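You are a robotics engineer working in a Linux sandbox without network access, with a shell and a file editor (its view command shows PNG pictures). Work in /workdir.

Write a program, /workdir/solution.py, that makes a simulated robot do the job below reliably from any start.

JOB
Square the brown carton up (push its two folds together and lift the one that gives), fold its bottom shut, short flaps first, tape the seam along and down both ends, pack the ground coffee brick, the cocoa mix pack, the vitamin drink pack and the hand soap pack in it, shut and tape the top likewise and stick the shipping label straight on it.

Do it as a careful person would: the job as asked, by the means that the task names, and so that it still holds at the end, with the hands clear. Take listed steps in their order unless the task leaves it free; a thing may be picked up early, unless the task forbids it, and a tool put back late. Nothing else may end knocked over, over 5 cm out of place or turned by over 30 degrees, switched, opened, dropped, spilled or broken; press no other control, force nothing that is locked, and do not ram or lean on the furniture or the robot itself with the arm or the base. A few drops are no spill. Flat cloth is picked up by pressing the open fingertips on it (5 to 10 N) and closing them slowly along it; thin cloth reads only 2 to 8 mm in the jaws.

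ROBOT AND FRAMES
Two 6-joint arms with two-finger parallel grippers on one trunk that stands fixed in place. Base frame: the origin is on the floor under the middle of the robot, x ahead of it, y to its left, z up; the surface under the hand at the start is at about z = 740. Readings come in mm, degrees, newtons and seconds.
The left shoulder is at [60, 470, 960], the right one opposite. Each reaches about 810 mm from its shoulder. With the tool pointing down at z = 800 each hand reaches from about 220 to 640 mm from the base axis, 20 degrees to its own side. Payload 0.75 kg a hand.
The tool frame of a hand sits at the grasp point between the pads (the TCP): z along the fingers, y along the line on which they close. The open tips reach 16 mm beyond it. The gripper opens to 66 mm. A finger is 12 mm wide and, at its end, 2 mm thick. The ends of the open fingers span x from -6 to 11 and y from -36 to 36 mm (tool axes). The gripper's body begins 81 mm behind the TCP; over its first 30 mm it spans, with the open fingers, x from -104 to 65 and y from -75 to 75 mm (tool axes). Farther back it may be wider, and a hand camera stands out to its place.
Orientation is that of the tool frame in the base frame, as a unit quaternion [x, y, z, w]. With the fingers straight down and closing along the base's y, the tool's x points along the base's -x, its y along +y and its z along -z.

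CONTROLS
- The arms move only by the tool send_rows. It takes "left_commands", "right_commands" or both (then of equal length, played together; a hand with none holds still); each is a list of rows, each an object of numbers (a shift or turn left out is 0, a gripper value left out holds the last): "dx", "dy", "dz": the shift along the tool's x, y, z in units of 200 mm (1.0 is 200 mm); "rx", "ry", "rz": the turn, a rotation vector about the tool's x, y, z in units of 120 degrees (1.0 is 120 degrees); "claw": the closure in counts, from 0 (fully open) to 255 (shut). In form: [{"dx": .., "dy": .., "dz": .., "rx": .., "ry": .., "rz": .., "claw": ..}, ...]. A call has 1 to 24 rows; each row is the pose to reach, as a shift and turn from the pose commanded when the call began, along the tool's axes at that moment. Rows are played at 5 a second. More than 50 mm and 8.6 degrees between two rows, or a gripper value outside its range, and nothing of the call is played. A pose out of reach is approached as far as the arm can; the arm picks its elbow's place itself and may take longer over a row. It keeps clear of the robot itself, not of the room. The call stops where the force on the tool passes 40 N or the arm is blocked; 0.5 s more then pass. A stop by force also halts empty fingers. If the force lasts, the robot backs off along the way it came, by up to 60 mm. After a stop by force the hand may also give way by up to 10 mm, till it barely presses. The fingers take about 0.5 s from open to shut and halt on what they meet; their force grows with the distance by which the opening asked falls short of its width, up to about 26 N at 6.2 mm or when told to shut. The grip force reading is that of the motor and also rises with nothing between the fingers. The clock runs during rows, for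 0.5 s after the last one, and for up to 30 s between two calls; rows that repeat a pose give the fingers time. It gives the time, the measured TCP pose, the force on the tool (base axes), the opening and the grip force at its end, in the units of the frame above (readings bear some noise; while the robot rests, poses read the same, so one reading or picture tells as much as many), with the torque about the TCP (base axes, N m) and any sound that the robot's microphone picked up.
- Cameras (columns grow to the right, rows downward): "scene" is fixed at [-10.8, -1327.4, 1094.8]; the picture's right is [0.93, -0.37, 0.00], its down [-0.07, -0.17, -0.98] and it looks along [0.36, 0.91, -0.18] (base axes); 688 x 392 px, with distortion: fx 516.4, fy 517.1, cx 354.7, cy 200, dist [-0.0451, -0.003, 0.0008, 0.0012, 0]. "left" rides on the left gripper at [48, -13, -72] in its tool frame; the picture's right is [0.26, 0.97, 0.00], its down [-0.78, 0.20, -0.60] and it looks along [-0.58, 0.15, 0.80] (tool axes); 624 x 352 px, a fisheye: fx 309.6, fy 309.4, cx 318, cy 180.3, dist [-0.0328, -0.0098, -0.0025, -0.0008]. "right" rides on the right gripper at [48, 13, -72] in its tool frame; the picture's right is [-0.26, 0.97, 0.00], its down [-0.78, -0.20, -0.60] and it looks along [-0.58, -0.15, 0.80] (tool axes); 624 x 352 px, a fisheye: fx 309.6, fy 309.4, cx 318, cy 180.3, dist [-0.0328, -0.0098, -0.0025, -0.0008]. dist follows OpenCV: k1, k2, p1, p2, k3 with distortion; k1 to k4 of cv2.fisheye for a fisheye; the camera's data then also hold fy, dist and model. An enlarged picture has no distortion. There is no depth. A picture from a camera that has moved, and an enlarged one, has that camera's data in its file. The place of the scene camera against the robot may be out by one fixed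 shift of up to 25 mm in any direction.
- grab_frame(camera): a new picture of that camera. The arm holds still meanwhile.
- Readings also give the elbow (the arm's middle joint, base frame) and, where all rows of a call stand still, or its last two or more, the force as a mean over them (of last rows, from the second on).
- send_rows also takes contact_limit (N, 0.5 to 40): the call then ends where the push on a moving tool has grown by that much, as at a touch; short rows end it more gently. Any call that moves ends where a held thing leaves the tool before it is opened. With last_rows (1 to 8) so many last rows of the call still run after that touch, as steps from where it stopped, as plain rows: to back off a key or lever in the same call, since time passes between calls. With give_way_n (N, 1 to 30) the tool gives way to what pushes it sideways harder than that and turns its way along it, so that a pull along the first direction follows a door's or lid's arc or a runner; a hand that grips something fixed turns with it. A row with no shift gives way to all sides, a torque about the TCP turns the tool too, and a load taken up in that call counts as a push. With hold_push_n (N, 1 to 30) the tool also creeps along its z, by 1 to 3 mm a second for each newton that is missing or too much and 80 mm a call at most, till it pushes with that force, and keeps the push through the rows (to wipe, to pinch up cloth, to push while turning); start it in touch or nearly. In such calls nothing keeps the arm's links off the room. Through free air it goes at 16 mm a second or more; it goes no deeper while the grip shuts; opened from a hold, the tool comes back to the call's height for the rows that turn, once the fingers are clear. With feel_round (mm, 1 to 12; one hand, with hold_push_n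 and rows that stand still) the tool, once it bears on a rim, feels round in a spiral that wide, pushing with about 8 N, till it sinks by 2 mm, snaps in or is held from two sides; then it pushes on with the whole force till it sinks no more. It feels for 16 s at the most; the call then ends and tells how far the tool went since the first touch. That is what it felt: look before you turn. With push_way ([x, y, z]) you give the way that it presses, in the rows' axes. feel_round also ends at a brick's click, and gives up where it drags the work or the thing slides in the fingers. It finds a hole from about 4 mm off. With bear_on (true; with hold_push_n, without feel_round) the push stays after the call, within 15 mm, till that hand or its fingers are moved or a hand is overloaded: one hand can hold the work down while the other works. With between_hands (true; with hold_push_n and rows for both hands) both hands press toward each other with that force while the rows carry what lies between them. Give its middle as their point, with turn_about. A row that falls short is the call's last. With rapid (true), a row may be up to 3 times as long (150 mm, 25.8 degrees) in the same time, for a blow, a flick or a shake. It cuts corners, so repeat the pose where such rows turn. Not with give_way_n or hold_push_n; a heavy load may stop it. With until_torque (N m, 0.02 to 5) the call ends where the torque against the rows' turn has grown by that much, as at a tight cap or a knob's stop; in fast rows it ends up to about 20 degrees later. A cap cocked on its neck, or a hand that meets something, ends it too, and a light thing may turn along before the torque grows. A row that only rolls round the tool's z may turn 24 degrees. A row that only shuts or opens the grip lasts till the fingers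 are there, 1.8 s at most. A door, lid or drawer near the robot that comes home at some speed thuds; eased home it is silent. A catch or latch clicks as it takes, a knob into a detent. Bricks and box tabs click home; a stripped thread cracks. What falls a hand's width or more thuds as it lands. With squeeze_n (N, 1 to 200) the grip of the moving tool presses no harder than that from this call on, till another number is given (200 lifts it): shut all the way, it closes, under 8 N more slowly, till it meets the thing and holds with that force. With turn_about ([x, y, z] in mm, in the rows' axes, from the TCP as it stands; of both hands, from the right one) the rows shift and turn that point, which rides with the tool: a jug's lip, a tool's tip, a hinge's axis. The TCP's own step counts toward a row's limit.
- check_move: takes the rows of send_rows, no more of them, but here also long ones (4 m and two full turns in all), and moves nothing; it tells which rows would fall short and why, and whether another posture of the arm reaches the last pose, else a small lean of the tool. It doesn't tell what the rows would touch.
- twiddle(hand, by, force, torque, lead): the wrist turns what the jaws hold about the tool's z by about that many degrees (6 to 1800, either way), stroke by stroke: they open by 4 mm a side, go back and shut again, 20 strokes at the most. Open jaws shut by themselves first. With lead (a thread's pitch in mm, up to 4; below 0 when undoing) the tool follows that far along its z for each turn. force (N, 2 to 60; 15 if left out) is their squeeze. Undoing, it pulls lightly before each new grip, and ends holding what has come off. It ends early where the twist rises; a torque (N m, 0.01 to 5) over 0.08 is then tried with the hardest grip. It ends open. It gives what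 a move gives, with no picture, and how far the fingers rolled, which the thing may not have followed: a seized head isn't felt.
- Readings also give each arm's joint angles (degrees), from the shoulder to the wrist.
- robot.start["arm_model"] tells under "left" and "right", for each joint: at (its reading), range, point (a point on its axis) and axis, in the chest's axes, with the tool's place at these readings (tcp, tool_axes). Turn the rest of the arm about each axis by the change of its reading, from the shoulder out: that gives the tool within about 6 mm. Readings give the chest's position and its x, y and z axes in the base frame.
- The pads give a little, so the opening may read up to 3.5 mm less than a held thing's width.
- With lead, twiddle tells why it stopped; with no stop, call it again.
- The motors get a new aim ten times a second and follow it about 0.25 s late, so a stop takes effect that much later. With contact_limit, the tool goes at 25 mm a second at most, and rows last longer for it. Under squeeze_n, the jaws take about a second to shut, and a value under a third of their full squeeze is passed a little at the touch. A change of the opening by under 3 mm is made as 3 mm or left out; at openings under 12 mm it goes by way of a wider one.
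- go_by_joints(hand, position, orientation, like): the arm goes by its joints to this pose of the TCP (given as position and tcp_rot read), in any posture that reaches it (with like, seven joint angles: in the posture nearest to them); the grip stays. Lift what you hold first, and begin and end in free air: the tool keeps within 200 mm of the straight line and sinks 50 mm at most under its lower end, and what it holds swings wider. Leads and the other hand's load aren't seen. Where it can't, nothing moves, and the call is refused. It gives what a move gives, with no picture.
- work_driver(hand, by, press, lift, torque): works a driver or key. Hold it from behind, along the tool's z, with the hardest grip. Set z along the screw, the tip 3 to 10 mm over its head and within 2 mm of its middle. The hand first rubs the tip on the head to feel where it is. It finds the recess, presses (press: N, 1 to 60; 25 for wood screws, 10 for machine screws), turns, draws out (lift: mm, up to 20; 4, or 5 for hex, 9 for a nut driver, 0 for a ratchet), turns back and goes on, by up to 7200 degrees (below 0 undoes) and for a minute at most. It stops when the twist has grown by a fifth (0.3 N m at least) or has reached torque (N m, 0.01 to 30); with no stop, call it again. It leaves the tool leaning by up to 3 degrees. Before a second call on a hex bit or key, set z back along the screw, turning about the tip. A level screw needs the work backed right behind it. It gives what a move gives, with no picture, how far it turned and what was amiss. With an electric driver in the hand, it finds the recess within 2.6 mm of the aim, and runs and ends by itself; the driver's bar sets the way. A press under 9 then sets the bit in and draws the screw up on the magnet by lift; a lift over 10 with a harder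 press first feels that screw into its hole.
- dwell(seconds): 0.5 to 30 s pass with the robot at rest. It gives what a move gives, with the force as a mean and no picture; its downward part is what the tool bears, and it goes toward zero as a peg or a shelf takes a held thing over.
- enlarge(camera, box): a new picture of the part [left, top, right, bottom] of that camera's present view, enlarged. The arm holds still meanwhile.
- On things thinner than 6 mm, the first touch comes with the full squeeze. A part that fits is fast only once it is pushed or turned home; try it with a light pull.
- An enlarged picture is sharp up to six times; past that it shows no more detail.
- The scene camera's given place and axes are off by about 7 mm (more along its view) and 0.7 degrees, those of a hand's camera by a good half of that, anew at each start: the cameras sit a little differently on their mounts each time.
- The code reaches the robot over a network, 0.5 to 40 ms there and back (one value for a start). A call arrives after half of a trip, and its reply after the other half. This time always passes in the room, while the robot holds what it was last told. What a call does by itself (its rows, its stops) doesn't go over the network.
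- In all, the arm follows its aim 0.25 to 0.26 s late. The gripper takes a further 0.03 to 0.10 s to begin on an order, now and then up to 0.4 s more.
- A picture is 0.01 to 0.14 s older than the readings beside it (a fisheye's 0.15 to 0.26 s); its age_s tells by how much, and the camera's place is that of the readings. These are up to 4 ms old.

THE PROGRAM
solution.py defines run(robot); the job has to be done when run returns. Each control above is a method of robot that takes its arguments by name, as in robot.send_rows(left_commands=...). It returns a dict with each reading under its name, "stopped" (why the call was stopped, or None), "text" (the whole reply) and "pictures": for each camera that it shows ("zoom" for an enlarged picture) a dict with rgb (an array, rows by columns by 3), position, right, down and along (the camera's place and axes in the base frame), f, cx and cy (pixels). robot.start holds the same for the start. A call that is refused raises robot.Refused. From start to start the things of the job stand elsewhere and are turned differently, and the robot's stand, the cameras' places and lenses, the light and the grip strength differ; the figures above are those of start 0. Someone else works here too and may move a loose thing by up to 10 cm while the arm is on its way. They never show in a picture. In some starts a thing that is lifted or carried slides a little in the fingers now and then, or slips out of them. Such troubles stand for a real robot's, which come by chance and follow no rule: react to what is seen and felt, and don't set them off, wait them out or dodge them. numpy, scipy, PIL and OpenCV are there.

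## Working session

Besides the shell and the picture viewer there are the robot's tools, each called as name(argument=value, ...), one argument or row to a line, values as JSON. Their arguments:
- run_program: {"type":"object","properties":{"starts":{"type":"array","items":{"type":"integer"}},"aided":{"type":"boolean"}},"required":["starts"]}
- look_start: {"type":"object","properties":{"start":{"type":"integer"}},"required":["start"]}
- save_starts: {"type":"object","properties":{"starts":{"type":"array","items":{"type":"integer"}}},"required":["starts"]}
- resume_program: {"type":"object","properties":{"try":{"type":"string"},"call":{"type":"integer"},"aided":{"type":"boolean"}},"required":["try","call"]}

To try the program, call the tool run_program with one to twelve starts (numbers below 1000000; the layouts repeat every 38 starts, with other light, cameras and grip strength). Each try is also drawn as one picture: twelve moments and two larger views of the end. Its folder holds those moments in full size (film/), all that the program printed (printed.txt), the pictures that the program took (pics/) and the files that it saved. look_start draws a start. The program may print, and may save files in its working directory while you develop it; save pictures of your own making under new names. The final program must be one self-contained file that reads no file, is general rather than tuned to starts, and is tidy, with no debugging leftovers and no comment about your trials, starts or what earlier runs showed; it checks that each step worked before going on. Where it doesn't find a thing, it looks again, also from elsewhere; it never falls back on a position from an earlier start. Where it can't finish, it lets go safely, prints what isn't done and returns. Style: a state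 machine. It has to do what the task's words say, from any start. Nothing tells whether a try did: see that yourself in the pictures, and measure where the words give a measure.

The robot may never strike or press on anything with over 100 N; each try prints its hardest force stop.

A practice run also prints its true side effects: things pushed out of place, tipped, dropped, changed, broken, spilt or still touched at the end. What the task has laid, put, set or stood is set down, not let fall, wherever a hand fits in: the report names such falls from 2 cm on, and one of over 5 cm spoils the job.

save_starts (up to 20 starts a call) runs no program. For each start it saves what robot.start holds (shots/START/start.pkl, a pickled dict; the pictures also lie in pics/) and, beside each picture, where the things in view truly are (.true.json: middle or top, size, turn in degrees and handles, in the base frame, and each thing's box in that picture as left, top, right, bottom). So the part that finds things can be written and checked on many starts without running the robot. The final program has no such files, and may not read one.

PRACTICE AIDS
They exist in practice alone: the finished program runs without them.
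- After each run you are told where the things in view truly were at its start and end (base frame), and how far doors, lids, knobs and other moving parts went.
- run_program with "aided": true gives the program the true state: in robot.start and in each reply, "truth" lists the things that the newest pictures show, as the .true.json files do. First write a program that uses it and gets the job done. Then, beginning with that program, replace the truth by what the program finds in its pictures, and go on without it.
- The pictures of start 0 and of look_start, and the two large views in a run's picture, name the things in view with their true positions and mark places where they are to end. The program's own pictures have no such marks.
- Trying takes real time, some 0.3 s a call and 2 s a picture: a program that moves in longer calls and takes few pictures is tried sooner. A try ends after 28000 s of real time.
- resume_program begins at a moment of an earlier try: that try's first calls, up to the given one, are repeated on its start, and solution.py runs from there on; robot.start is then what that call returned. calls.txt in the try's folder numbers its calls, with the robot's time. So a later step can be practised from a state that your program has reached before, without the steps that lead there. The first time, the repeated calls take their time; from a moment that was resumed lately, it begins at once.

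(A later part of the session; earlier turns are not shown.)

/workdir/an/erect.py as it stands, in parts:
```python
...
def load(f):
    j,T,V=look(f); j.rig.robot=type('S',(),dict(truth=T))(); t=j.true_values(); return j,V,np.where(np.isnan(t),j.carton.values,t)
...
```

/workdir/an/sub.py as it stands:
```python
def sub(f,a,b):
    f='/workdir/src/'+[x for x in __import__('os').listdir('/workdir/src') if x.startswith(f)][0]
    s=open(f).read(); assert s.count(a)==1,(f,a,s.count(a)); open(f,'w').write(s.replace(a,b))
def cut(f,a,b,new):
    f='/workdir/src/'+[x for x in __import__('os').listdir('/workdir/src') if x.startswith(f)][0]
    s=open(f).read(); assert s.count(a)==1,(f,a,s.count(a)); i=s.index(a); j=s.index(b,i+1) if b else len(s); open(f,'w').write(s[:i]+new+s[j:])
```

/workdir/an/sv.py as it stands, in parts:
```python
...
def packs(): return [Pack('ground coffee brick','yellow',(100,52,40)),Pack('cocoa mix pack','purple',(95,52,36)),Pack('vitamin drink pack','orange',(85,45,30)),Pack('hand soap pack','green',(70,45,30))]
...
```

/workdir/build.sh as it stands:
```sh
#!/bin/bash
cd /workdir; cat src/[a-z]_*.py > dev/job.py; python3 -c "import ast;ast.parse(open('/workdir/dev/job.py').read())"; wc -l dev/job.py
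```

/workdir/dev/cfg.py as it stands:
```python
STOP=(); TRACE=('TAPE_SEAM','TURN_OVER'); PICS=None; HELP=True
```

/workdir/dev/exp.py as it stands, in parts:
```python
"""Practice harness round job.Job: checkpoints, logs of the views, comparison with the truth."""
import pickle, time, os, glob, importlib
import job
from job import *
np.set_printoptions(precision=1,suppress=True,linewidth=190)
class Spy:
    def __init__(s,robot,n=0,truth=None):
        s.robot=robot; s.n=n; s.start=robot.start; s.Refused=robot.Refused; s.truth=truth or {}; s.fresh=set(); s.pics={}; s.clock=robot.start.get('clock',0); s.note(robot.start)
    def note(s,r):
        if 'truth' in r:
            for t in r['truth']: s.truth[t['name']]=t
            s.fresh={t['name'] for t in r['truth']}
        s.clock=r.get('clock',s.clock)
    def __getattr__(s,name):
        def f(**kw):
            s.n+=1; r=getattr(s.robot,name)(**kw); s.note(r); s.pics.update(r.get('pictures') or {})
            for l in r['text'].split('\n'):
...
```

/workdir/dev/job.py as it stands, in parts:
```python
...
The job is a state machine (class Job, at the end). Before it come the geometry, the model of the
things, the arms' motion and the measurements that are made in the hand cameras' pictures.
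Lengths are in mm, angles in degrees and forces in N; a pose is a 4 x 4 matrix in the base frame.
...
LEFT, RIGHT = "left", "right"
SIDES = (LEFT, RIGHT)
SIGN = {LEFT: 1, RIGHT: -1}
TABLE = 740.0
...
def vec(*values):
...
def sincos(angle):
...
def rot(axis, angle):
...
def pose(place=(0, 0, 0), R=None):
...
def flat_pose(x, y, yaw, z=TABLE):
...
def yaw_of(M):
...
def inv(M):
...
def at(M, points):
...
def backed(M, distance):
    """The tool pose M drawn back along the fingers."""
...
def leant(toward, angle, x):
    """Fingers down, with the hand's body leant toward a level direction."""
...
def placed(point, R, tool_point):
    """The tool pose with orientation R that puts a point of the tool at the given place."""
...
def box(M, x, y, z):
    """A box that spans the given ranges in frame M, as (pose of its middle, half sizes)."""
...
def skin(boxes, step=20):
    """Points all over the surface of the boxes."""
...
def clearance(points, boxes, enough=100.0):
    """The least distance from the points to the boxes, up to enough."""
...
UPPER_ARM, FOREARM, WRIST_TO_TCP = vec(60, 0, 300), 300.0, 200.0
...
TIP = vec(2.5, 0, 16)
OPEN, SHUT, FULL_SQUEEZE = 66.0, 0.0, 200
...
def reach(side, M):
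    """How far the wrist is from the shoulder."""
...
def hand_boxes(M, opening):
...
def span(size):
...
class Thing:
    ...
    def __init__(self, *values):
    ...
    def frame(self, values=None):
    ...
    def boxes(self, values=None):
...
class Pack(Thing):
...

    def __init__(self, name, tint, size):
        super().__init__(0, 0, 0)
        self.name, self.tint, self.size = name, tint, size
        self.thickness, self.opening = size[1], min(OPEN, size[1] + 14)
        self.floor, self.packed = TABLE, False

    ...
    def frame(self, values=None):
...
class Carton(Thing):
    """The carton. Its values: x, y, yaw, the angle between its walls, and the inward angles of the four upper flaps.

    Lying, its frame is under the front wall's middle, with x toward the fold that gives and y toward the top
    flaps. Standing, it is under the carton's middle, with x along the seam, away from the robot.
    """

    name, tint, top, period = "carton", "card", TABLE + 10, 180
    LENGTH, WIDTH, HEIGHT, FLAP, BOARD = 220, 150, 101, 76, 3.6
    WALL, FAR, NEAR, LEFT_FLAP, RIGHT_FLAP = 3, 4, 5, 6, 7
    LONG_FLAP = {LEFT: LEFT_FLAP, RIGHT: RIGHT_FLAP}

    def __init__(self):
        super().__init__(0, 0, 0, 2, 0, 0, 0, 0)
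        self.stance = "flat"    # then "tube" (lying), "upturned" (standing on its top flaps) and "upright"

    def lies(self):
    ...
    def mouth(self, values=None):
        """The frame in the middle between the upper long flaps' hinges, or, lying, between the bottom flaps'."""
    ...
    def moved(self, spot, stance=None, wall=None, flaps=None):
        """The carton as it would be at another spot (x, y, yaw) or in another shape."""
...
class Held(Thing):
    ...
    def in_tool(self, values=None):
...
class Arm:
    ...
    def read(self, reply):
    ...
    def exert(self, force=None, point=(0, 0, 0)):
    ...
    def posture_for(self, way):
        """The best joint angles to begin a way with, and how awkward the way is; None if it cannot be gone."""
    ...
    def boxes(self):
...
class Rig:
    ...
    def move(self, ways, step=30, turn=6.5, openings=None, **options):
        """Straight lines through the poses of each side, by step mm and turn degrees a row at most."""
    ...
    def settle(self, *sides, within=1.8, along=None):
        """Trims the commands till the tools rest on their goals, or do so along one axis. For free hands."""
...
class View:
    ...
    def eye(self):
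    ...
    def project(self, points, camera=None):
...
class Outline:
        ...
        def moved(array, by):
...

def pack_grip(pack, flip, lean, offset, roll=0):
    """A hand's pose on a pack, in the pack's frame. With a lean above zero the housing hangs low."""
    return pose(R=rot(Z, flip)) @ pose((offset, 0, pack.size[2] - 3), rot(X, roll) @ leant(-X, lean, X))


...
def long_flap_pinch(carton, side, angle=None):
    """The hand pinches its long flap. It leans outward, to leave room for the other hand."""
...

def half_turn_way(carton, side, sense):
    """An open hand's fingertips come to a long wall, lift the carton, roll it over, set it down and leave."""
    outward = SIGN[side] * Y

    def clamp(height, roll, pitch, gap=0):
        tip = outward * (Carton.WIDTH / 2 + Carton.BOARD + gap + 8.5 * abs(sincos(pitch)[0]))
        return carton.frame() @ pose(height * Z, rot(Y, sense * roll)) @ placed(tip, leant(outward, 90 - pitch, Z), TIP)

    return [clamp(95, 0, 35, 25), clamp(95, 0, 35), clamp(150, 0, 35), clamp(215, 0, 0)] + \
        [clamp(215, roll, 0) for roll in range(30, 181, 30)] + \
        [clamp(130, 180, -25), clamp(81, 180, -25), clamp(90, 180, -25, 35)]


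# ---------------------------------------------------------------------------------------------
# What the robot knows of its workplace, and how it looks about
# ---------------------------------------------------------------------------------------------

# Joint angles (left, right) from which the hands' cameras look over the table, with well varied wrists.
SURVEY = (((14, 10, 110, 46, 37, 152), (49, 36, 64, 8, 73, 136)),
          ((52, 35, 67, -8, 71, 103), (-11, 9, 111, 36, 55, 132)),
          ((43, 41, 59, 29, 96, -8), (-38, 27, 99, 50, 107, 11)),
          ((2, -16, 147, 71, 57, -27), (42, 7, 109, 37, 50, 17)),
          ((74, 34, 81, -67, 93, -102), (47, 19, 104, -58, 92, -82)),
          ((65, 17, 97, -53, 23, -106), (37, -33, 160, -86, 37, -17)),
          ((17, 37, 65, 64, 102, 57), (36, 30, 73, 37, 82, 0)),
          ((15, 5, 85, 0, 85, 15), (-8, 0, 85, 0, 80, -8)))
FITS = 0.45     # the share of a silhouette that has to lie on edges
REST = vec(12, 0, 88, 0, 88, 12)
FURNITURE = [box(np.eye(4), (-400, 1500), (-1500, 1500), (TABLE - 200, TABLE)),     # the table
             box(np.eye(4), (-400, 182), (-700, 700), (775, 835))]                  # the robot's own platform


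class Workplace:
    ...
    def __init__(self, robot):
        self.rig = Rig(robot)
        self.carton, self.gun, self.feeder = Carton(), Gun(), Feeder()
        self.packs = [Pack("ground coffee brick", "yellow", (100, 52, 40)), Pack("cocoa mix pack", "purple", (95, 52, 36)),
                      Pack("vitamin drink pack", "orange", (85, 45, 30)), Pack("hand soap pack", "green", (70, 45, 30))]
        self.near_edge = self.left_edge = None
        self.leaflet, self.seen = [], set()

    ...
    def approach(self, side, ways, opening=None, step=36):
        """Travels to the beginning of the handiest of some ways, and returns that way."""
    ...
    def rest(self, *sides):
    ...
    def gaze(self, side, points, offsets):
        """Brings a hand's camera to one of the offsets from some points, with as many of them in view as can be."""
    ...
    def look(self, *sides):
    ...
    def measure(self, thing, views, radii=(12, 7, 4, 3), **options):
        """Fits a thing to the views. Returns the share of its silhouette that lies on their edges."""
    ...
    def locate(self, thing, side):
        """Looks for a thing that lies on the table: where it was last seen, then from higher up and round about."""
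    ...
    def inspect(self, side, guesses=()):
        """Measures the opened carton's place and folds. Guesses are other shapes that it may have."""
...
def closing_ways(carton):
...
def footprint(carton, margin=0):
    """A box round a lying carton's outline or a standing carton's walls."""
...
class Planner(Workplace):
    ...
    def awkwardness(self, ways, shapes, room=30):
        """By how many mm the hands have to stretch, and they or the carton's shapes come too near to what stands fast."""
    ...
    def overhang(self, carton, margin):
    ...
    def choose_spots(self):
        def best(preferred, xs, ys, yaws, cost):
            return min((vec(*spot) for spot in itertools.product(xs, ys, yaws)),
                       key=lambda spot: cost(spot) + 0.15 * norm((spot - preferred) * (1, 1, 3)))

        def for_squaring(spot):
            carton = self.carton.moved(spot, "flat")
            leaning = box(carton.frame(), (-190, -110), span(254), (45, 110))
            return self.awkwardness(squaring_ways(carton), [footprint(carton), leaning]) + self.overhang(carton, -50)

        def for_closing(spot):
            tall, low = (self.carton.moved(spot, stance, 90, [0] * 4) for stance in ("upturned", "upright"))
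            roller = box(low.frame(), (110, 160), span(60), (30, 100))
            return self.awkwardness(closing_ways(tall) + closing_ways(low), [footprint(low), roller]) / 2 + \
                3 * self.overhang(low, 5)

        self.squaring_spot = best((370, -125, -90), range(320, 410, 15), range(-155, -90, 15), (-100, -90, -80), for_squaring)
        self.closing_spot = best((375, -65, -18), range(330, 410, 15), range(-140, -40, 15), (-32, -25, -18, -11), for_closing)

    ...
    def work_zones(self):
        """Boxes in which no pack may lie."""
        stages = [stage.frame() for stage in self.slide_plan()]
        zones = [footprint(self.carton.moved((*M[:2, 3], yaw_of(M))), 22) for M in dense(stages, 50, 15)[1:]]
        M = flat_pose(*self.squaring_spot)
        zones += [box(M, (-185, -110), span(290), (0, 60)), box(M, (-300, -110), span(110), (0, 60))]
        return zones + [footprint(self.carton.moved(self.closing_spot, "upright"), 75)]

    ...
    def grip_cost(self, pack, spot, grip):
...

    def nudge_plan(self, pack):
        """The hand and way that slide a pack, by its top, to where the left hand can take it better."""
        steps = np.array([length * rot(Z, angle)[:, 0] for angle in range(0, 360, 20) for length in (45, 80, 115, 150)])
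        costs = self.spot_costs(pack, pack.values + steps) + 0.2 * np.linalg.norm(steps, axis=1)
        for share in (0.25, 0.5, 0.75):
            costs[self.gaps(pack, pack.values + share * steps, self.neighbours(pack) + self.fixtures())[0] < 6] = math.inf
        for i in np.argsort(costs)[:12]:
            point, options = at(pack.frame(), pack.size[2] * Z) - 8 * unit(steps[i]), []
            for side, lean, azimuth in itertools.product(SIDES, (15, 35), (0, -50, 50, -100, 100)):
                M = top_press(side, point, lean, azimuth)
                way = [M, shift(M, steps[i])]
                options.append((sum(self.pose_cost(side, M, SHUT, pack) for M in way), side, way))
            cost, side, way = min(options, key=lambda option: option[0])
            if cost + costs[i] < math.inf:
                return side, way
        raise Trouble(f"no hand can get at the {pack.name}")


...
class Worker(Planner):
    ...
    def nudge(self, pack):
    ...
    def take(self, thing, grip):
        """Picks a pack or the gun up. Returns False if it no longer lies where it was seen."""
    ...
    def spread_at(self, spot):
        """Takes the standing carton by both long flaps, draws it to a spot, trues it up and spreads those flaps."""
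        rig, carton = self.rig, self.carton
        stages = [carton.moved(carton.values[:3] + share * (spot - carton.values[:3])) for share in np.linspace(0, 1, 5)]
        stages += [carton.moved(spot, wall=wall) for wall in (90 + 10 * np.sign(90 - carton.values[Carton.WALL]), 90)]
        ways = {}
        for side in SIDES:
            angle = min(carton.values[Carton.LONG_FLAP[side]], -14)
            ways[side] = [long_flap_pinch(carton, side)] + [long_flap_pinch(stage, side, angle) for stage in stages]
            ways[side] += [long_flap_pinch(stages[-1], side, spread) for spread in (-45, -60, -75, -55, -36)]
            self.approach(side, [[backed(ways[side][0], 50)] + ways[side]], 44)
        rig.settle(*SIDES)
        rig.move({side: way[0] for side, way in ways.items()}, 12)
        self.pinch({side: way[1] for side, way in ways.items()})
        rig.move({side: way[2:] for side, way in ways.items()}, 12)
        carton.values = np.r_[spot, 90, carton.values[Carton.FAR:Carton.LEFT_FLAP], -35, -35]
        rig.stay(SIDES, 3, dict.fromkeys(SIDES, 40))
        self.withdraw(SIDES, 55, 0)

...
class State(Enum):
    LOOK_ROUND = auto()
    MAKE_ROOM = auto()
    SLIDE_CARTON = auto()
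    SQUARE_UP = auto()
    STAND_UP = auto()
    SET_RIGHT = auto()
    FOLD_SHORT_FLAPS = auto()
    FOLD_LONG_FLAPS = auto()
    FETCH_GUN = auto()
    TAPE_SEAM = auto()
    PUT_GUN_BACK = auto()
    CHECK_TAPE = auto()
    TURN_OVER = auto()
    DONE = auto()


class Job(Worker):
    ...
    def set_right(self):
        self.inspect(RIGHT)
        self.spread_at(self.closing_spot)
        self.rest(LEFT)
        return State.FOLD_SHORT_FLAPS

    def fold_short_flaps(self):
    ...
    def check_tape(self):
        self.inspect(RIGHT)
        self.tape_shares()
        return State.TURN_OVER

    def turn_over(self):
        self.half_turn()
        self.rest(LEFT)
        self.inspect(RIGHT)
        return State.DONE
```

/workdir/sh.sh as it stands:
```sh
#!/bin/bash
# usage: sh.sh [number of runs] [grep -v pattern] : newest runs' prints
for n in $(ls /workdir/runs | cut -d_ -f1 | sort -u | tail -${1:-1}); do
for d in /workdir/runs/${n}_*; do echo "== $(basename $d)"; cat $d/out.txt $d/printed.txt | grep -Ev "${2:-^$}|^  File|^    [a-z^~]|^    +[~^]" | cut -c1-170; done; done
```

resume_program(
  try="081_start13",
  call=336,
  aided=true,
)

```text
start 13: the program ran to its end; ended at 648 s after 19 calls; force stops 0; side effects: wj carton back bottom is still touched; wj carton front bottom is still touched; picture: runs/082_start13/film.png
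truly, at the start (base frame, mm): brown carton middle [380.0, -203.0, 742.0], turned 23.0 degrees; ground coffee brick middle [338.0, 23.0, 760.0], turned 2.0 degrees; brown carton inside top [398.0, -244.0, 818.0], turned 23.0 degrees; cocoa mix pack middle [322.0, 152.0, 758.0], turned -155.0 degrees; vitamin drink pack middle [494.0, 144.0, 755.0], turned 96.0 degrees; hand soap pack middle [437.0, 304.0, 755.0], turned -178.0 degrees; shipping label middle [603.0, 86.0, 815.0], turned -110.0 degrees; brown carton left wall middle [348.0, -216.0, 748.0], turned to 2.0 degrees (shut 90.0, open 0.0); brown carton left bottom flap middle [381.0, -295.0, 748.0], turned to 0.0 degrees (shut 90.0, open 0.0); brown carton front bottom flap middle [415.0, -285.0, 742.0], turned to 0.0 degrees (shut 90.0, open 0.0); brown carton left top flap middle [315.0, -138.0, 748.0], turned to 0.0 degrees (shut 90.0, open 0.0); brown carton back wall middle [518.0, -144.0, 751.0], turned to 178.0 degrees (shut 90.0, open 0.0); brown carton front top flap middle [346.0, -121.0, 742.0], turned to 0.0 degrees (shut 90.0, open 0.0); brown carton back bottom flap middle [553.0, -226.0, 751.0], turned to 0.0 degrees (shut 90.0, open 0.0); brown carton back top flap middle [484.0, -62.0, 751.0], turned to 0.0 degrees (shut 90.0, open 0.0); brown carton right bottom flap middle [584.0, -209.0, 744.0], turned to -0.0 degrees (shut 90.0, open 0.0)
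truly, at the end (base frame, mm): brown carton middle [451.0, -30.0, 866.0], turned 168.0 degrees; brown carton inside top [435.0, -104.0, 911.0], turned 168.0 degrees; cocoa mix pack middle [316.0, 329.0, 758.0], turned -179.0 degrees; vitamin drink pack middle [494.0, 144.0, 755.0], turned 96.0 degrees; shipping label middle [603.0, 86.0, 815.0], turned -110.0 degrees; brown carton back bottom flap middle [421.0, -141.0, 917.0], turned to 90.3 degrees (shut 90.0, open 0.0); brown carton front bottom flap middle [443.0, -67.0, 917.0], turned to 90.2 degrees (shut 90.0, open 0.0); brown carton back wall middle [413.0, -178.0, 866.0], turned to 92.0 degrees (shut 90.0, open 0.0); brown carton right bottom flap middle [360.0, -89.0, 913.0], turned to 90.0 degrees (shut 90.0, open 0.0); brown carton right wall middle [323.0, -80.0, 866.0], turned to 88.0 degrees (shut 90.0, open 0.0); brown carton left bottom flap middle [504.0, -119.0, 913.0], turned to 90.0 degrees (shut 90.0, open 0.0); brown carton back top flap middle [413.0, -178.0, 777.0], turned to 0.7 degrees (shut 90.0, open 0.0); brown carton left wall middle [541.0, -128.0, 866.0], turned to 88.0 degrees (shut 90.0, open 0.0); brown carton right top flap middle [323.0, -80.0, 781.0], turned to 0.0 degrees (shut 90.0, open 0.0); brown carton left top flap middle [541.0, -128.0, 781.0], turned to 0.2 degrees (shut 90.0, open 0.0); label feeder middle [628.0, 77.0, 777.0], turned -110.0 degrees
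truly, parts that move: brown carton left wall turns from 90 (shut) to 0 (open) degrees: 2 at the start, 2 to 88.1 on the way, 88 at the end; brown carton left bottom flap turns from 90 (shut) to 0 (open) degrees: 0 at the start, 0 to 90 on the way, 90 at the end; brown carton front bottom flap turns from 90 (shut) to 0 (open) degrees: 0 at the start, 0 to 90.3 on the way, 90.2 at the end; brown carton left top flap turns from 90 (shut) to 0 (open) degrees: 0 at the start, 0 to 0.2 on the way, 0.2 at the end; brown carton back wall turns from 90 (shut) to 0 (open) degrees: 178 at the start, 91.9 to 178 on the way, 92 at the end; brown carton front top flap turns from 90 (shut) to 0 (open) degrees: 0 at the start, 0 to 0 on the way, 0 at the end; brown carton back bottom flap turns from 90 (shut) to 0 (open) degrees: 0 at the start, 0 to 90.3 on the way, 90.3 at the end; brown carton back top flap turns from 90 (shut) to 0 (open) degrees: 0 at the start, 0 to 5.7 on the way, 0.7 at the end
```

```bash
cd /workdir && ./sh.sh | cut -c1-170
```

```text
== 082_start13
1.3 from /workdir/runs/081_start13/ck/0336_TURN_OVER_t608.pkl
336 t=608 TURN_OVER
  337 l[1,110,-86] lag[1,0,-2] F[-4,2,2] w66  T[419,-11,866] yaw 166 tilt 90 bB90 bT1 fB90 fT-1 lB90 lW88 rB90
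  338 r[97,-53,230] lag[89,56,305] F[1,0,1] w66  T[419,-11,866] yaw 166 tilt 90 bB90 bT1 fB90 fT-1 lB90 lW88 rB90
  339 r[82,-159,-66] lag[77,-44,22] F[1,0,1] w66  T[419,-11,866] yaw 166 tilt 90 bB90 bT1 fB90 fT-1 lB90 lW88 rB90
  340 r[1,-110,-86] lag[1,0,-2] F[1,1,2] w66  T[419,-11,866] yaw 166 tilt 90 bB90 bT1 fB90 fT-1 lB90 lW88 rB90
  341 l[-2,109,-84] lag[-2,-1,0] F[5,-3,-2] w66 r[0,-109,-85] lag[0,0,-1] F[2,1,-4] w66  T[419,-11,866] yaw 166 tilt 90 bB90 bT1 fB90 fT-1 lB90 lW88 rB90
  342 l[1,111,-81] lag[1,1,3] F[-4,1,1] w66  T[419,-11,866] yaw 166 tilt 90 bB90 bT1 fB90 fT-1 lB90 lW88 rB90
  343 l[1,112,-86] lag[1,2,-2] F[-6,2,2] w66  T[419,-11,866] yaw 166 tilt 90 bB90 bT1 fB90 fT-1 lB90 lW88 rB90
  344 l[0,87,-86] lag[0,2,-2] F[-6,3,2] w66 r[-2,-84,-85] lag[-2,1,-1] F[-3,-2,2] w66  T[419,-11,866] yaw 166 tilt 90 bB90 bT1 fB90 fT-1 lB90 lW88 rB90
  345 l[0,85,-86] lag[0,0,-2] F[-4,17,2] w66 r[-2,-83,-85] lag[-2,2,-1] F[-3,-18,2] w66  T[419,-11,866] yaw 166 tilt 90 bB90 bT1 fB90 fT-1 lB90 lW88 rB90
  346 l[1,85,-73] lag[1,0,-2] F[1,17,-3] w66 r[-1,-83,-72] lag[-1,2,-1] F[0,-18,-4] w66  T[419,-11,866] yaw 166 tilt 90 bB90 bT1 fB90 fT-1 lB90 lW88 rB90
  347 l[0,85,-59] lag[0,0,-2] F[1,16,-3] w66 r[-2,-83,-58] lag[-1,2,-1] F[0,-18,-2] w66  T[419,-11,866] yaw 166 tilt 90 bB90 bT1 fB90 fT-1 lB90 lW88 rB90
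  348 l[1,85,-32] lag[1,1,-3] F[-1,17,-3] w66 r[-2,-82,-30] lag[-2,2,-1] F[-1,-19,-3] w66  T[419,-11,866] yaw 166 tilt 90 bB90 bT1 fB90 fT-1 lB90 lW88 rB90
  349 l[1,85,-10] lag[1,2,-2] F[1,16,2] w66 r[-1,-78,-5] lag[-1,4,3] F[1,-15,7] w66  T[419,-10,867] yaw 165 tilt 90 bB90 bT1 fB90 fT-1 lB90 lW88 rB90
  350 l[-14,62,14] lag[-14,-19,1] F[1,-1,1] w66 r[-6,-72,17] lag[-6,8,3] F[1,2,2] w66  T[414,-21,866] yaw 165 tilt 90 bB90 bT2 fB90 fT-1 lB90 lW88 rB90
  351 l[-16,62,33] lag[-15,-17,-3] F[-2,0,1] w66 r[-7,-71,37] lag[-7,8,1] F[1,2,1] w66  T[414,-21,866] yaw 165 tilt 90 bB90 bT2 fB90 fT-1 lB90 lW88 rB90
  352 l[-12,62,36] lag[-13,-16,-1] F[-7,5,2] w66 r[-5,-71,38] lag[-7,7,2] F[-2,-4,2] w65  T[419,-21,866] yaw 166 tilt 90 bB90 fB90 fT-1 lB90 lW88 rB90
  353 l[-11,63,41] lag[-12,-16,1] F[5,-2,-1] w66 r[-2,-71,43] lag[-4,7,4] F[1,-1,-2] w66  T[451,-30,866] yaw 168 tilt 90 bB90 fB90 fT-1 lB90 lW88 rB90
  354 l[-13,63,39] lag[-12,-15,-2] F[6,-2,-2] w66 r[-7,-71,43] lag[-7,8,2] F[3,2,-3] w66  T[451,-30,866] yaw 168 tilt 90 bB90 fB90 fT-1 lB90 lW88 rB90
  355 l[-3,53,11] lag[-3,-28,54] F[-2,1,28] w66 r[7,-58,9] lag[6,22,52] F[-1,-1,39] w66  T[451,-30,866] yaw 168 tilt 90 bB90 fB90 fT-1 lB90 lW88 rB90
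```

```bash
cd /workdir && cat > dev/trial.py <<'E'
from job import *
def shot(s,side,point,offsets,name):
    s.gaze(side,np.array([point,point+1.]),offsets); v=s.look(side)[0]; p=v.project(point)
    b=[int(np.clip(p[0]-90,0,444)),int(np.clip(p[1]-60,0,232))]; r=s.rig.robot.enlarge(camera=side,box=b+[b[0]+180,b[1]+120]); cv2.imwrite(f'v_{name}.png',r['pictures']['zoom']['rgb'][...,::-1])
def half_turn(self):
        rig, carton = self.rig, self.carton
        def clamp(height, pitch, gap=0, roll=0):
            out={}
            for side in SIDES:
                outward = SIGN[side] * Y
                tip = outward * (Carton.WIDTH / 2 + Carton.BOARD + gap + 8.5 * abs(sincos(pitch)[0]))
                out[side]=carton.frame() @ pose(height * Z, rot(Y, -roll)) @ placed(tip, leant(outward, 90 - pitch, Z), TIP)
            return out
        ways = {side: half_turn_way(carton, side, -1) for side in SIDES}
        for side in SIDES:
            self.approach(side, [ways[side]], OPEN)
        rig.move(clamp(130,0,15),12)
        for p in (0,4,8,14,22,-6):
            print('pitch',p)
            h=130+(10 if p<0 else 0)
            for side in SIDES: rig[side].exert()
            rig.move(clamp(h,p,6),8)
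            for side in SIDES: rig[side].exert(-10 * SIGN[side] * carton.mouth()[:3, 1], TIP)
            rig.move(clamp(h,p),3)
            rig.move(clamp(h+20,p),7)
            rig.move(clamp(h,p),7)
        raise SystemError
def patch(Dev): Dev.half_turn=half_turn
E
```

```text
(no output)
```

resume_program(
  try="081_start13",
  call=336,
  aided=true,
)

```text
start 13: the program ran to its end; ended at 654 s after 29 calls; force stops 0; side effects: wj carton is still touched; wj carton back is still touched; picture: runs/083_start13/film.png
truly, at the start (base frame, mm): brown carton middle [380.0, -203.0, 742.0], turned 23.0 degrees; ground coffee brick middle [338.0, 23.0, 760.0], turned 2.0 degrees; brown carton inside top [398.0, -244.0, 818.0], turned 23.0 degrees; cocoa mix pack middle [322.0, 152.0, 758.0], turned -155.0 degrees; vitamin drink pack middle [494.0, 144.0, 755.0], turned 96.0 degrees; hand soap pack middle [437.0, 304.0, 755.0], turned -178.0 degrees; shipping label middle [603.0, 86.0, 815.0], turned -110.0 degrees; brown carton left wall middle [348.0, -216.0, 748.0], turned to 2.0 degrees (shut 90.0, open 0.0); brown carton left bottom flap middle [381.0, -295.0, 748.0], turned to 0.0 degrees (shut 90.0, open 0.0); brown carton front bottom flap middle [415.0, -285.0, 742.0], turned to 0.0 degrees (shut 90.0, open 0.0); brown carton left top flap middle [315.0, -138.0, 748.0], turned to 0.0 degrees (shut 90.0, open 0.0); brown carton back wall middle [518.0, -144.0, 751.0], turned to 178.0 degrees (shut 90.0, open 0.0); brown carton front top flap middle [346.0, -121.0, 742.0], turned to 0.0 degrees (shut 90.0, open 0.0); brown carton back bottom flap middle [553.0, -226.0, 751.0], turned to 0.0 degrees (shut 90.0, open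 0.0); brown carton back top flap middle [484.0, -62.0, 751.0], turned to 0.0 degrees (shut 90.0, open 0.0); brown carton right bottom flap middle [584.0, -209.0, 744.0], turned to -0.0 degrees (shut 90.0, open 0.0)
truly, at the end (base frame, mm): brown carton middle [427.0, -15.0, 866.0], turned 166.0 degrees; ground coffee brick middle [555.0, 326.0, 760.0], turned 0.0 degrees; brown carton inside top [408.0, -89.0, 911.0], turned 166.0 degrees; cocoa mix pack middle [316.0, 329.0, 758.0], turned -179.0 degrees; vitamin drink pack middle [500.0, 86.0, 755.0], turned 95.0 degrees; hand soap pack middle [437.0, 304.0, 755.0], turned -178.0 degrees; shipping label middle [603.0, 86.0, 815.0], turned -110.0 degrees; brown carton back wall middle [384.0, -162.0, 866.0], turned to 92.0 degrees (shut 90.0, open 0.0); brown carton front bottom flap middle [418.0, -51.0, 917.0], turned to 90.1 degrees (shut 90.0, open 0.0); brown carton back bottom flap middle [394.0, -125.0, 917.0], turned to 90.0 degrees (shut 90.0, open 0.0); brown carton back top flap middle [384.0, -162.0, 778.0], turned to 0.6 degrees (shut 90.0, open 0.0); brown carton front top flap middle [426.0, -20.0, 777.0], turned to 7.6 degrees (shut 90.0, open 0.0); brown carton left bottom flap middle [478.0, -105.0, 913.0], turned to 89.8 degrees (shut 90.0, open 0.0); brown carton right wall middle [297.0, -61.0, 866.0], turned to 88.0 degrees (shut 90.0, open 0.0); brown carton left wall middle [514.0, -116.0, 866.0], turned to 88.0 degrees (shut 90.0, open 0.0); brown carton right top flap middle [297.0, -61.0, 781.0], turned to 0.0 degrees (shut 90.0, open 0.0)
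truly, parts that move: brown carton left wall turns from 90 (shut) to 0 (open) degrees: 2 at the start, 2 to 88 on the way, 88 at the end; brown carton left bottom flap turns from 90 (shut) to 0 (open) degrees: 0 at the start, 0 to 90 on the way, 89.8 at the end; brown carton front bottom flap turns from 90 (shut) to 0 (open) degrees: 0 at the start, 0 to 90.3 on the way, 90.1 at the end; brown carton left top flap turns from 90 (shut) to 0 (open) degrees: 0 at the start, 0 to 0.2 on the way, 0.2 at the end; brown carton back wall turns from 90 (shut) to 0 (open) degrees: 178 at the start, 92 to 178 on the way, 92 at the end; brown carton front top flap turns from 90 (shut) to 0 (open) degrees: 0 at the start, -0.7 to 7.6 on the way, 7.6 at the end; brown carton back bottom flap turns from 90 (shut) to 0 (open) degrees: 0 at the start, 0 to 90.2 on the way, 90 at the end; brown carton back top flap turns from 90 (shut) to 0 (open) degrees: 0 at the start, 0 to 1.2 on the way, 0.6 at the end
```

```bash
cd /workdir && ./sh.sh | grep -A3 pitch | grep -v '^--' | awk 'NR%4==0||NR%4==1' | cut -c1-135
```

```text
pitch 0
  344 l[5,82,-27] lag[4,3,3] F[7,13,-2] w66 r[-3,-77,-38] lag[-3,2,-8] F[0,-13,-7] w66  T[418,-11,872] yaw 166 tilt 87 bB90 fB90 lB90 l
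pitch 4
  348 l[2,81,-33] lag[1,2,-3] F[7,12,-4] w66 r[-1,-77,-34] lag[-1,2,-4] F[2,-13,-4] w66  T[421,-12,876] yaw 166 tilt 87 bB90 fB90 lB90 
pitch 8
  352 l[0,81,-34] lag[0,1,-5] F[5,13,-4] w66 r[0,-79,-33] lag[0,1,-3] F[3,-12,-4] w66  T[424,-13,883] yaw 165 tilt 89 bB90 fB90 fT1 lB9
pitch 14
  356 l[-1,82,-37] lag[-1,1,-8] F[2,10,-4] w66 r[0,-80,-31] lag[0,2,-2] F[3,-11,-3] w66  T[426,-14,880] yaw 165 tilt 88 bB90 fB90 lB90 
pitch 22
  360 l[1,83,-31] lag[1,0,-2] F[2,12,-2] w66 r[-1,-82,-32] lag[-1,1,-2] F[-1,-14,-2] w66  T[427,-14,866] yaw 166 tilt 90 bB90 fB90 fT1 
pitch -6
  364 l[2,80,-19] lag[2,1,0] F[7,13,-3] w66 r[-2,-79,-26] lag[-2,0,-6] F[3,-15,-6] w66  T[426,-16,868] yaw 166 tilt 85 bB90 fB90 lB90 l
```

```bash
cd /workdir && ./sh.sh | sed -n '/pitch 0/,$p' | sed 's/ w66//g; s/ bB.*//' | cut -c1-135
```

```text
pitch 0
  342 l[10,91,-33] lag[10,6,16] F[-6,8,17] r[0,-84,-53] lag[-1,1,-3] F[-2,-2,2]  T[419,-11,866] yaw 166 tilt 90
  343 l[6,79,-32] lag[6,0,18] F[-3,18,14] r[-3,-78,-53] lag[-3,1,-4] F[-4,-18,5]  T[419,-12,867] yaw 166 tilt 90
  344 l[5,82,-27] lag[4,3,3] F[7,13,-2] r[-3,-77,-38] lag[-3,2,-8] F[0,-13,-7]  T[418,-11,872] yaw 166 tilt 87
  345 l[6,81,-32] lag[6,2,17] F[-9,18,18] r[-2,-77,-52] lag[-2,2,-2] F[-2,-13,4]  T[420,-11,867] yaw 166 tilt 90
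pitch 4
  346 l[0,83,-42] lag[1,-3,7] F[5,-4,0] r[0,-83,-52] lag[0,2,-2] F[2,2,-4]  T[419,-12,866] yaw 166 tilt 90
  347 l[2,79,-42] lag[2,0,7] F[-7,19,8] r[-2,-79,-51] lag[-2,0,-2] F[-2,-21,3]  T[421,-13,867] yaw 166 tilt 90
  348 l[2,81,-33] lag[1,2,-3] F[7,12,-4] r[-1,-77,-34] lag[-1,2,-4] F[2,-13,-4]  T[421,-12,876] yaw 166 tilt 87
  349 l[2,80,-42] lag[2,1,7] F[-8,18,10] r[-1,-78,-51] lag[-1,1,-2] F[-2,-16,4]  T[421,-12,866] yaw 166 tilt 90
pitch 8
  350 l[0,85,-52] lag[0,-1,-2] F[5,-2,-4] r[0,-84,-52] lag[0,2,-3] F[2,2,-4]  T[421,-12,866] yaw 166 tilt 90
  351 l[-1,80,-51] lag[-1,0,-2] F[-6,17,3] r[0,-79,-51] lag[0,1,-2] F[-2,-17,2]  T[424,-13,866] yaw 165 tilt 90
  352 l[0,81,-34] lag[0,1,-5] F[5,13,-4] r[0,-79,-33] lag[0,1,-3] F[3,-12,-4]  T[424,-13,883] yaw 165 tilt 89
  353 l[0,81,-51] lag[0,1,-2] F[-7,16,2] r[0,-79,-52] lag[0,1,-2] F[-2,-18,3]  T[424,-13,866] yaw 165 tilt 90
pitch 14
  354 l[1,87,-52] lag[0,0,-2] F[6,-3,-2] r[0,-85,-52] lag[0,3,-2] F[2,2,-4]  T[424,-13,866] yaw 165 tilt 90
  355 l[-1,80,-51] lag[-1,-1,-2] F[-8,17,4] r[0,-81,-52] lag[0,0,-2] F[-1,-18,3]  T[426,-15,866] yaw 165 tilt 90
  356 l[-1,82,-37] lag[-1,1,-8] F[2,10,-4] r[0,-80,-31] lag[0,2,-2] F[3,-11,-3]  T[426,-14,880] yaw 165 tilt 88
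  357 l[-1,81,-51] lag[-1,0,-2] F[-8,16,3] r[1,-81,-51] lag[1,1,-1] F[-2,-16,3]  T[426,-15,866] yaw 165 tilt 90
pitch 22
  358 l[0,89,-51] lag[0,0,-2] F[4,-1,-3] r[0,-88,-52] lag[0,1,-3] F[2,2,-3]  T[427,-15,866] yaw 165 tilt 90
  359 l[-1,82,-50] lag[-1,-1,-1] F[-6,15,1] r[0,-83,-51] lag[0,0,-2] F[-3,-16,2]  T[426,-15,866] yaw 166 tilt 90
  360 l[1,83,-31] lag[1,0,-2] F[2,12,-2] r[-1,-82,-32] lag[-1,1,-2] F[-1,-14,-2]  T[427,-14,866] yaw 166 tilt 90
  361 l[0,83,-49] lag[0,0,0] F[-5,15,2] r[0,-81,-48] lag[0,1,1] F[-1,-13,1]  T[427,-14,866] yaw 166 tilt 90
pitch -6
  362 l[8,89,-19] lag[8,4,20] F[-8,7,18] r[0,-85,-42] lag[0,0,-3] F[-3,0,4]  T[427,-13,866] yaw 166 tilt 90
  363 l[3,78,-20] lag[3,-1,19] F[-8,19,16] r[-2,-79,-42] lag[-2,0,-2] F[-4,-19,5]  T[427,-15,867] yaw 166 tilt 90
  364 l[2,80,-19] lag[2,1,0] F[7,13,-3] r[-2,-79,-26] lag[-2,0,-6] F[3,-15,-6]  T[426,-16,868] yaw 166 tilt 85
  365 l[4,79,-26] lag[4,0,13] F[-5,13,12] r[-2,-78,-42] lag[-2,1,-3] F[-3,-16,4]  T[427,-15,866] yaw 166 tilt 90
```

```bash
cd /workdir
cat > /tmp/e1.py <<'E'
import sys; sys.path.insert(0,'an')
from sub import *
cut('e','def half_turn_way',None,'''def half_turn_way(carton, side, sense):
    """An open hand's fingertips come to a long wall, roll the carton over close above the table, and leave.

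    Only the pads hold by friction, so the fingers stay nearly level.
    """
    outward, above, below = SIGN[side] * Y, 67, 112

    def clamp(roll, lift, gap=0):
        s, c = sincos(roll)
        height = 114 * s + max(below * c, -above * c) + lift
        tip = outward * (Carton.WIDTH / 2 + Carton.BOARD + gap + 1.5 * abs(c))
        return carton.frame() @ pose(height * Z, rot(Y, sense * roll)) @ placed(tip, leant(outward, 90 - 10 * c, Z), TIP)

    return [clamp(0, 30, 30), clamp(0, 0, 6), clamp(0, 0)] + [clamp(roll, 30) for roll in range(0, 181, 20)] + \\
        [clamp(180, 2), clamp(180, 5, 15), clamp(180, 50, 45)]


def packing_way(carton, pack, grip):
    """The left hand's poses that bring a pack in over the left flap, and to its quarter of the floor.

    The hand leans toward the carton's middle, where there is room for it, and the pack with it.
    """
    end, row = pack.quarter
    turn = rot(Z, 0 if grip[0, 0] * end > 0 else 180)

    def hand(aside, height, roll):
        edge = vec(0, -row * pack.size[1] / 2, 0)
        place = vec(end * 50, aside, Carton.FLOOR + height) + edge
        return carton.frame() @ pose(place, rot(X, row * roll)) @ pose(-edge, turn) @ grip

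    return [hand(20 + row * 15, 185, 6), hand(row * 18, 95, 12), hand(row * 36, 30, 18), hand(row * 38, 7, 18)]
''')
sub('b','''    def __init__(self, name, tint, size):
        super().__init__(0, 0, 0)
        self.name, self.tint, self.size = name, tint, size''','''    def __init__(self, name, tint, size, quarter):
        super().__init__(0, 0, 0)
        self.name, self.tint, self.size, self.quarter = name, tint, size, quarter''')
sub('b','''    LENGTH, WIDTH, HEIGHT, FLAP, BOARD = 220, 150, 101, 76, 3.6''','''    LENGTH, WIDTH, HEIGHT, FLAP, BOARD, FLOOR = 220, 150, 101, 76, 3.6, 7.6''')
cut('f','        self.packs = [Pack(','        self.near_edge','''        self.packs = [Pack("ground coffee brick", "yellow", (100, 52, 40), (1, -1)),
                      Pack("cocoa mix pack", "purple", (95, 52, 36), (-1, 1)),
                      Pack("vitamin drink pack", "orange", (85, 45, 30), (1, 1)),
                      Pack("hand soap pack", "green", (70, 45, 30), (-1, -1))]
''')
sub('e','''def pack_grip(pack, flip, lean, offset, roll=0):''','''def pack_grip(pack, flip, lean, offset):''')
sub('e','''rot(X, roll) @ leant(-X, lean, X))''','''leant(-X, lean, X))''')
cut('h','    def half_turn(self):',None,'''    def half_turn(self):
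        """Both hands press on the long walls, lift the carton, roll it over and set it on its taped bottom."""
        rig, carton = self.rig, self.carton
        turned = carton.moved(carton.values[:3], "upright", 180 - carton.values[Carton.WALL], [0] * 4)
        for sense in (-1, 1):
            ways = {side: half_turn_way(carton, side, sense) for side in SIDES}
            if all(rig[side].posture_for(way) for side, way in ways.items()):
                break

        def go(first, last, step):
            rig.move({side: way[first:last] for side, way in ways.items()}, step, 4.5)

        for side in SIDES:
            self.approach(side, [ways[side]], OPEN)
        go(1, 2, 10)
        rig.settle(*SIDES)
        for side in SIDES:
            rig[side].exert(-10 * SIGN[side] * carton.mouth()[:3, 1], TIP)
        go(2, 3, 2)
        go(3, -3, 10)
        go(-3, -2, 6)
        carton.stance, carton.values = turned.stance, turned.values
        for side in SIDES:
            rig[side].exert()
        go(-2, None, 10)

    def stow(self, pack):
        """Lowers the pack in the left hand into the carton, and lets go of it close over the floor."""
        rig, arm = self.rig, self.rig[LEFT]
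        held = arm.held
        self.approach(LEFT, [packing_way(self.carton, pack, inv(held.in_tool()))], step=28)
        rig.settle(LEFT)
        if self.measure(held, self.look(LEFT), (12, 7, 4, 3)) < FITS:
            held.values[:] = 0
        way = packing_way(self.carton, pack, inv(held.in_tool()))
        rig.move({LEFT: way[1]}, 14)
        rig.settle(LEFT)
        rig.move({LEFT: way[2:]}, 9)
        pack.values, pack.floor = vec(*held.frame()[:2, 3], yaw_of(held.frame())), TABLE + Carton.FLOOR
        arm.held, pack.packed = None, True
        rig.grip(LEFT, pack.thickness + 7, 3, squeeze_n=FULL_SQUEEZE)
        rig.move({LEFT: [backed(way[-1], 25)] + way[1::-1]}, 14)
''')
sub('h','''        stages += [carton.moved(spot, wall=wall) for wall in (90 + 10 * np.sign(90 - carton.values[Carton.WALL]), 90)]
''','''        if carton.stance == "upturned":
            stages += [carton.moved(spot, wall=wall) for wall in (90 + 10 * np.sign(90 - carton.values[Carton.WALL]), 90)]
''')
sub('h','''        carton.values = np.r_[spot, 90, carton.values[Carton.FAR:Carton.LEFT_FLAP], -35, -35]''','''        carton.values = np.r_[stages[-1].values[:Carton.LEFT_FLAP], -35, -35]''')
sub('g','''        self.squaring_spot = best(''','''        def for_packing(spot):
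            carton, pack = self.carton.moved(spot, "upright", 90, [0] * 4), self.packs[0]
            ways = [(LEFT, M) for M in packing_way(carton, pack, pack_grip(pack, 0, 15, 0))[1:]]
            ways += [(side, long_flap_pinch(carton, side, -75)) for side in SIDES]
            return self.awkwardness(ways, [footprint(carton)]) / 2 + 3 * self.overhang(carton, -25)

        self.packing_spot = best((335, -30, -25), range(315, 410, 15), range(-60, 60, 15), (-45, -32, -20), for_packing)
        self.squaring_spot = best(''')
sub('g','''            return self.awkwardness(closing_ways(tall) + closing_ways(low), [footprint(low), roller]) / 2 + \\
                3 * self.overhang(low, 5)''','''            clamps = [(side, half_turn_way(tall, side, -1)[i]) for side in SIDES for i in (2, -3)]
            return self.awkwardness(closing_ways(tall) + closing_ways(low) + clamps, [footprint(low), roller]) / 2 + \\
                3 * self.overhang(low, 5)''')
sub('g','''        return zones + [footprint(self.carton.moved(self.closing_spot, "upright"), 75)]''','''        zones += [box(flat_pose(*self.closing_spot), span(110), (0, 255), (0, 60))]
        return zones + [footprint(self.carton.moved(spot, "upright"), 75) for spot in (self.closing_spot, self.packing_spot)]''')
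sub('g','''    def nudge_plan(self, pack):''','''    def packing_grip(self, pack):
        """The handiest grip on a pack of those with which the hand fits into the carton; None if there is none."""
        cost, grip = min(((self.grip_cost(pack, pack.values, grip) + 10 * rank, grip)
                          for rank, (lean, offset) in enumerate(((15, -4), (22, 4), (6, -16), (-3, -26)))
                          for grip in (pack_grip(pack, flip, lean, offset) for flip in (0, 180))), key=lambda take: take[0])
        return grip if cost < math.inf else None

    def nudge_plan(self, pack):''')
sub('i','''    TURN_OVER = auto()
''','''    TURN_OVER = auto()
    PACK = auto()
''')
sub('i','''        self.spread_at(self.closing_spot)
        self.rest(LEFT)
        return State.FOLD_SHORT_FLAPS
''','''        if self.carton.stance == "upright" and not all(pack.packed for pack in self.packs):
            self.spread_at(self.packing_spot)
            self.rest(LEFT)
            return State.PACK
        self.spread_at(self.closing_spot)
        self.rest(LEFT)
        return State.FOLD_SHORT_FLAPS
''')
cut('i','    def turn_over(self):',None,'''    def turn_over(self):
        self.half_turn()
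        self.rest(LEFT)
        return State.SET_RIGHT

    def pack(self):
        pack = next((pack for pack in self.packs if not pack.packed), None)
        if pack is None:
            self.rest(LEFT)
            return State.SET_RIGHT
        self.inspect(RIGHT)
        self.rest(RIGHT)
        grip = self.packing_grip(pack)
        if grip is None:
            self.nudge(pack)
            self.locate(pack, LEFT)
        elif self.take(pack, grip):
            self.stow(pack)
        else:
            self.locate(pack, LEFT)
        return State.PACK
''')
sub('i','''        return State.TURN_OVER''','''        return State.TURN_OVER if self.carton.stance == "upturned" else State.DONE''')
E
python3 /tmp/e1.py && ./build.sh && cat > dev/trial.py <<'E'
from job import *
def shot(s,side,point,offsets,name):
    s.gaze(side,np.array([point,point+1.]),offsets); v=s.look(side)[0]; p=v.project(point)
    b=[int(np.clip(p[0]-90,0,444)),int(np.clip(p[1]-60,0,232))]; r=s.rig.robot.enlarge(camera=side,box=b+[b[0]+180,b[1]+120]); cv2.imwrite(f'v_{name}.png',r['pictures']['zoom']['rgb'][...,::-1])
E
cat > /tmp/t1.py <<'E'
import sys; sys.path.insert(0,'dev')
from dev import *
j,T=pickle.load(open(glob.glob('runs/081_start13/ck/0336*')[0],'rb'))
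t=time.time(); j.choose_spots(); print(j.squaring_spot,j.closing_spot,j.packing_spot,j.near_edge,j.left_edge,time.time()-t, WRIST_TO_TCP)
for p,q in zip(j.packs,((1,-1),(-1,1),(1,1),(-1,-1))): p.quarter=q
for sense in (-1,1): print([ (j.rig[s].posture_for(half_turn_way(j.carton,s,sense)) or [None])[0] for s in SIDES])
c=j.carton.moved(j.packing_spot,'upright',90,[0,0,-33,-33]); B=c.boxes()
for p in j.packs:
  for lean,off in ((15, -4), (22, 4), (6, -16), (-3, -26)):
    g=pack_grip(p,0,lean,off); w=packing_way(c,p,g); f=j.rig[LEFT].posture_for(w)
    print(p.name[:5],lean,off,f and round(f[0]),[round(reach(LEFT,M)) for M in w],'tcp',at(inv(c.frame()),w[-1][:3,3]),'clear',[round(clearance(at(M,skin(hand_boxes(np.eye(4),p.thickness+4),5)),B,40)) for M in w])
E
python3 /tmp/t1.py
```

```text
2150 dev/job.pyTraceback (most recent call last):
  File "/tmp/t1.py", line 4, in <module>
    t=time.time(); j.choose_spots(); print(j.squaring_spot,j.closing_spot,j.packing_spot,j.near_edge,j.left_edge,time.time()-t, WRIST_TO_TCP)
                   ~~~~~~~~~~~~~~^^
  File "/workdir/dev/job.py", line 1519, in choose_spots
    self.packing_spot = best((335, -30, -25), range(315, 410, 15), range(-60, 60, 15), (-45, -32, -20), for_packing)
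                        ~~~~^^^^^^^^^^^^^^^^^^^^^^^^^^^^^^^^^^^^^^^^^^^^^^^^^^^^^^^^^^^^^^^^^^^^^^^^^^^^^^^^^^^^^^^^
  File "/workdir/dev/job.py", line 1498, in best
    return min((vec(*spot) for spot in itertools.product(xs, ys, yaws)),
               key=lambda spot: cost(spot) + 0.15 * norm((spot - preferred) * (1, 1, 3)))
  File "/workdir/dev/job.py", line 1499, in <lambda>
    key=lambda spot: cost(spot) + 0.15 * norm((spot - preferred) * (1, 1, 3)))
                     ~~~~^^^^^^
  File "/workdir/dev/job.py", line 1515, in for_packing
    ways = [(LEFT, M) for M in packing_way(carton, pack, pack_grip(pack, 0, 15, 0))[1:]]
                               ~~~~~~~~~~~^^^^^^^^^^^^^^^^^^^^^^^^^^^^^^^^^^^^^^^^^
  File "/workdir/dev/job.py", line 1295, in packing_way
    end, row = pack.quarter
               ^^^^^^^^^^^^
AttributeError: 'Pack' object has no attribute 'quarter'
```

```bash
cd /workdir && python3 - <<'E'
s=open('/tmp/t1.py').read().split('\n'); s[3],s[4]=s[4],s[3]; open('/tmp/t1.py','w').write('\n'.join(s))
E
python3 /tmp/t1.py
```

```text
[ 365. -125.  -90.] [375. -65. -18.] [345.   0. -20.] 232.0 420.0 5.968794584274292 200.0
[np.float64(89.43118915691676), None]
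[np.float64(150.79311632927013), np.float64(145.25386978261164)]Traceback (most recent call last):
  File "/tmp/t1.py", line 11, in <module>
    print(p.name[:5],lean,off,f and round(f[0]),[round(reach(LEFT,M)) for M in w],'tcp',at(inv(c.frame()),w[-1][:3,3]),'clear',[round(clearance(at(M,skin(hand_boxes(np.eye(4),p.thickness+4),5)),B,40)) for M in w])
                                                                                                                                                                               ^^^^^^^^^^^
AttributeError: 'Pack' object has no attribute 'thickness'
```

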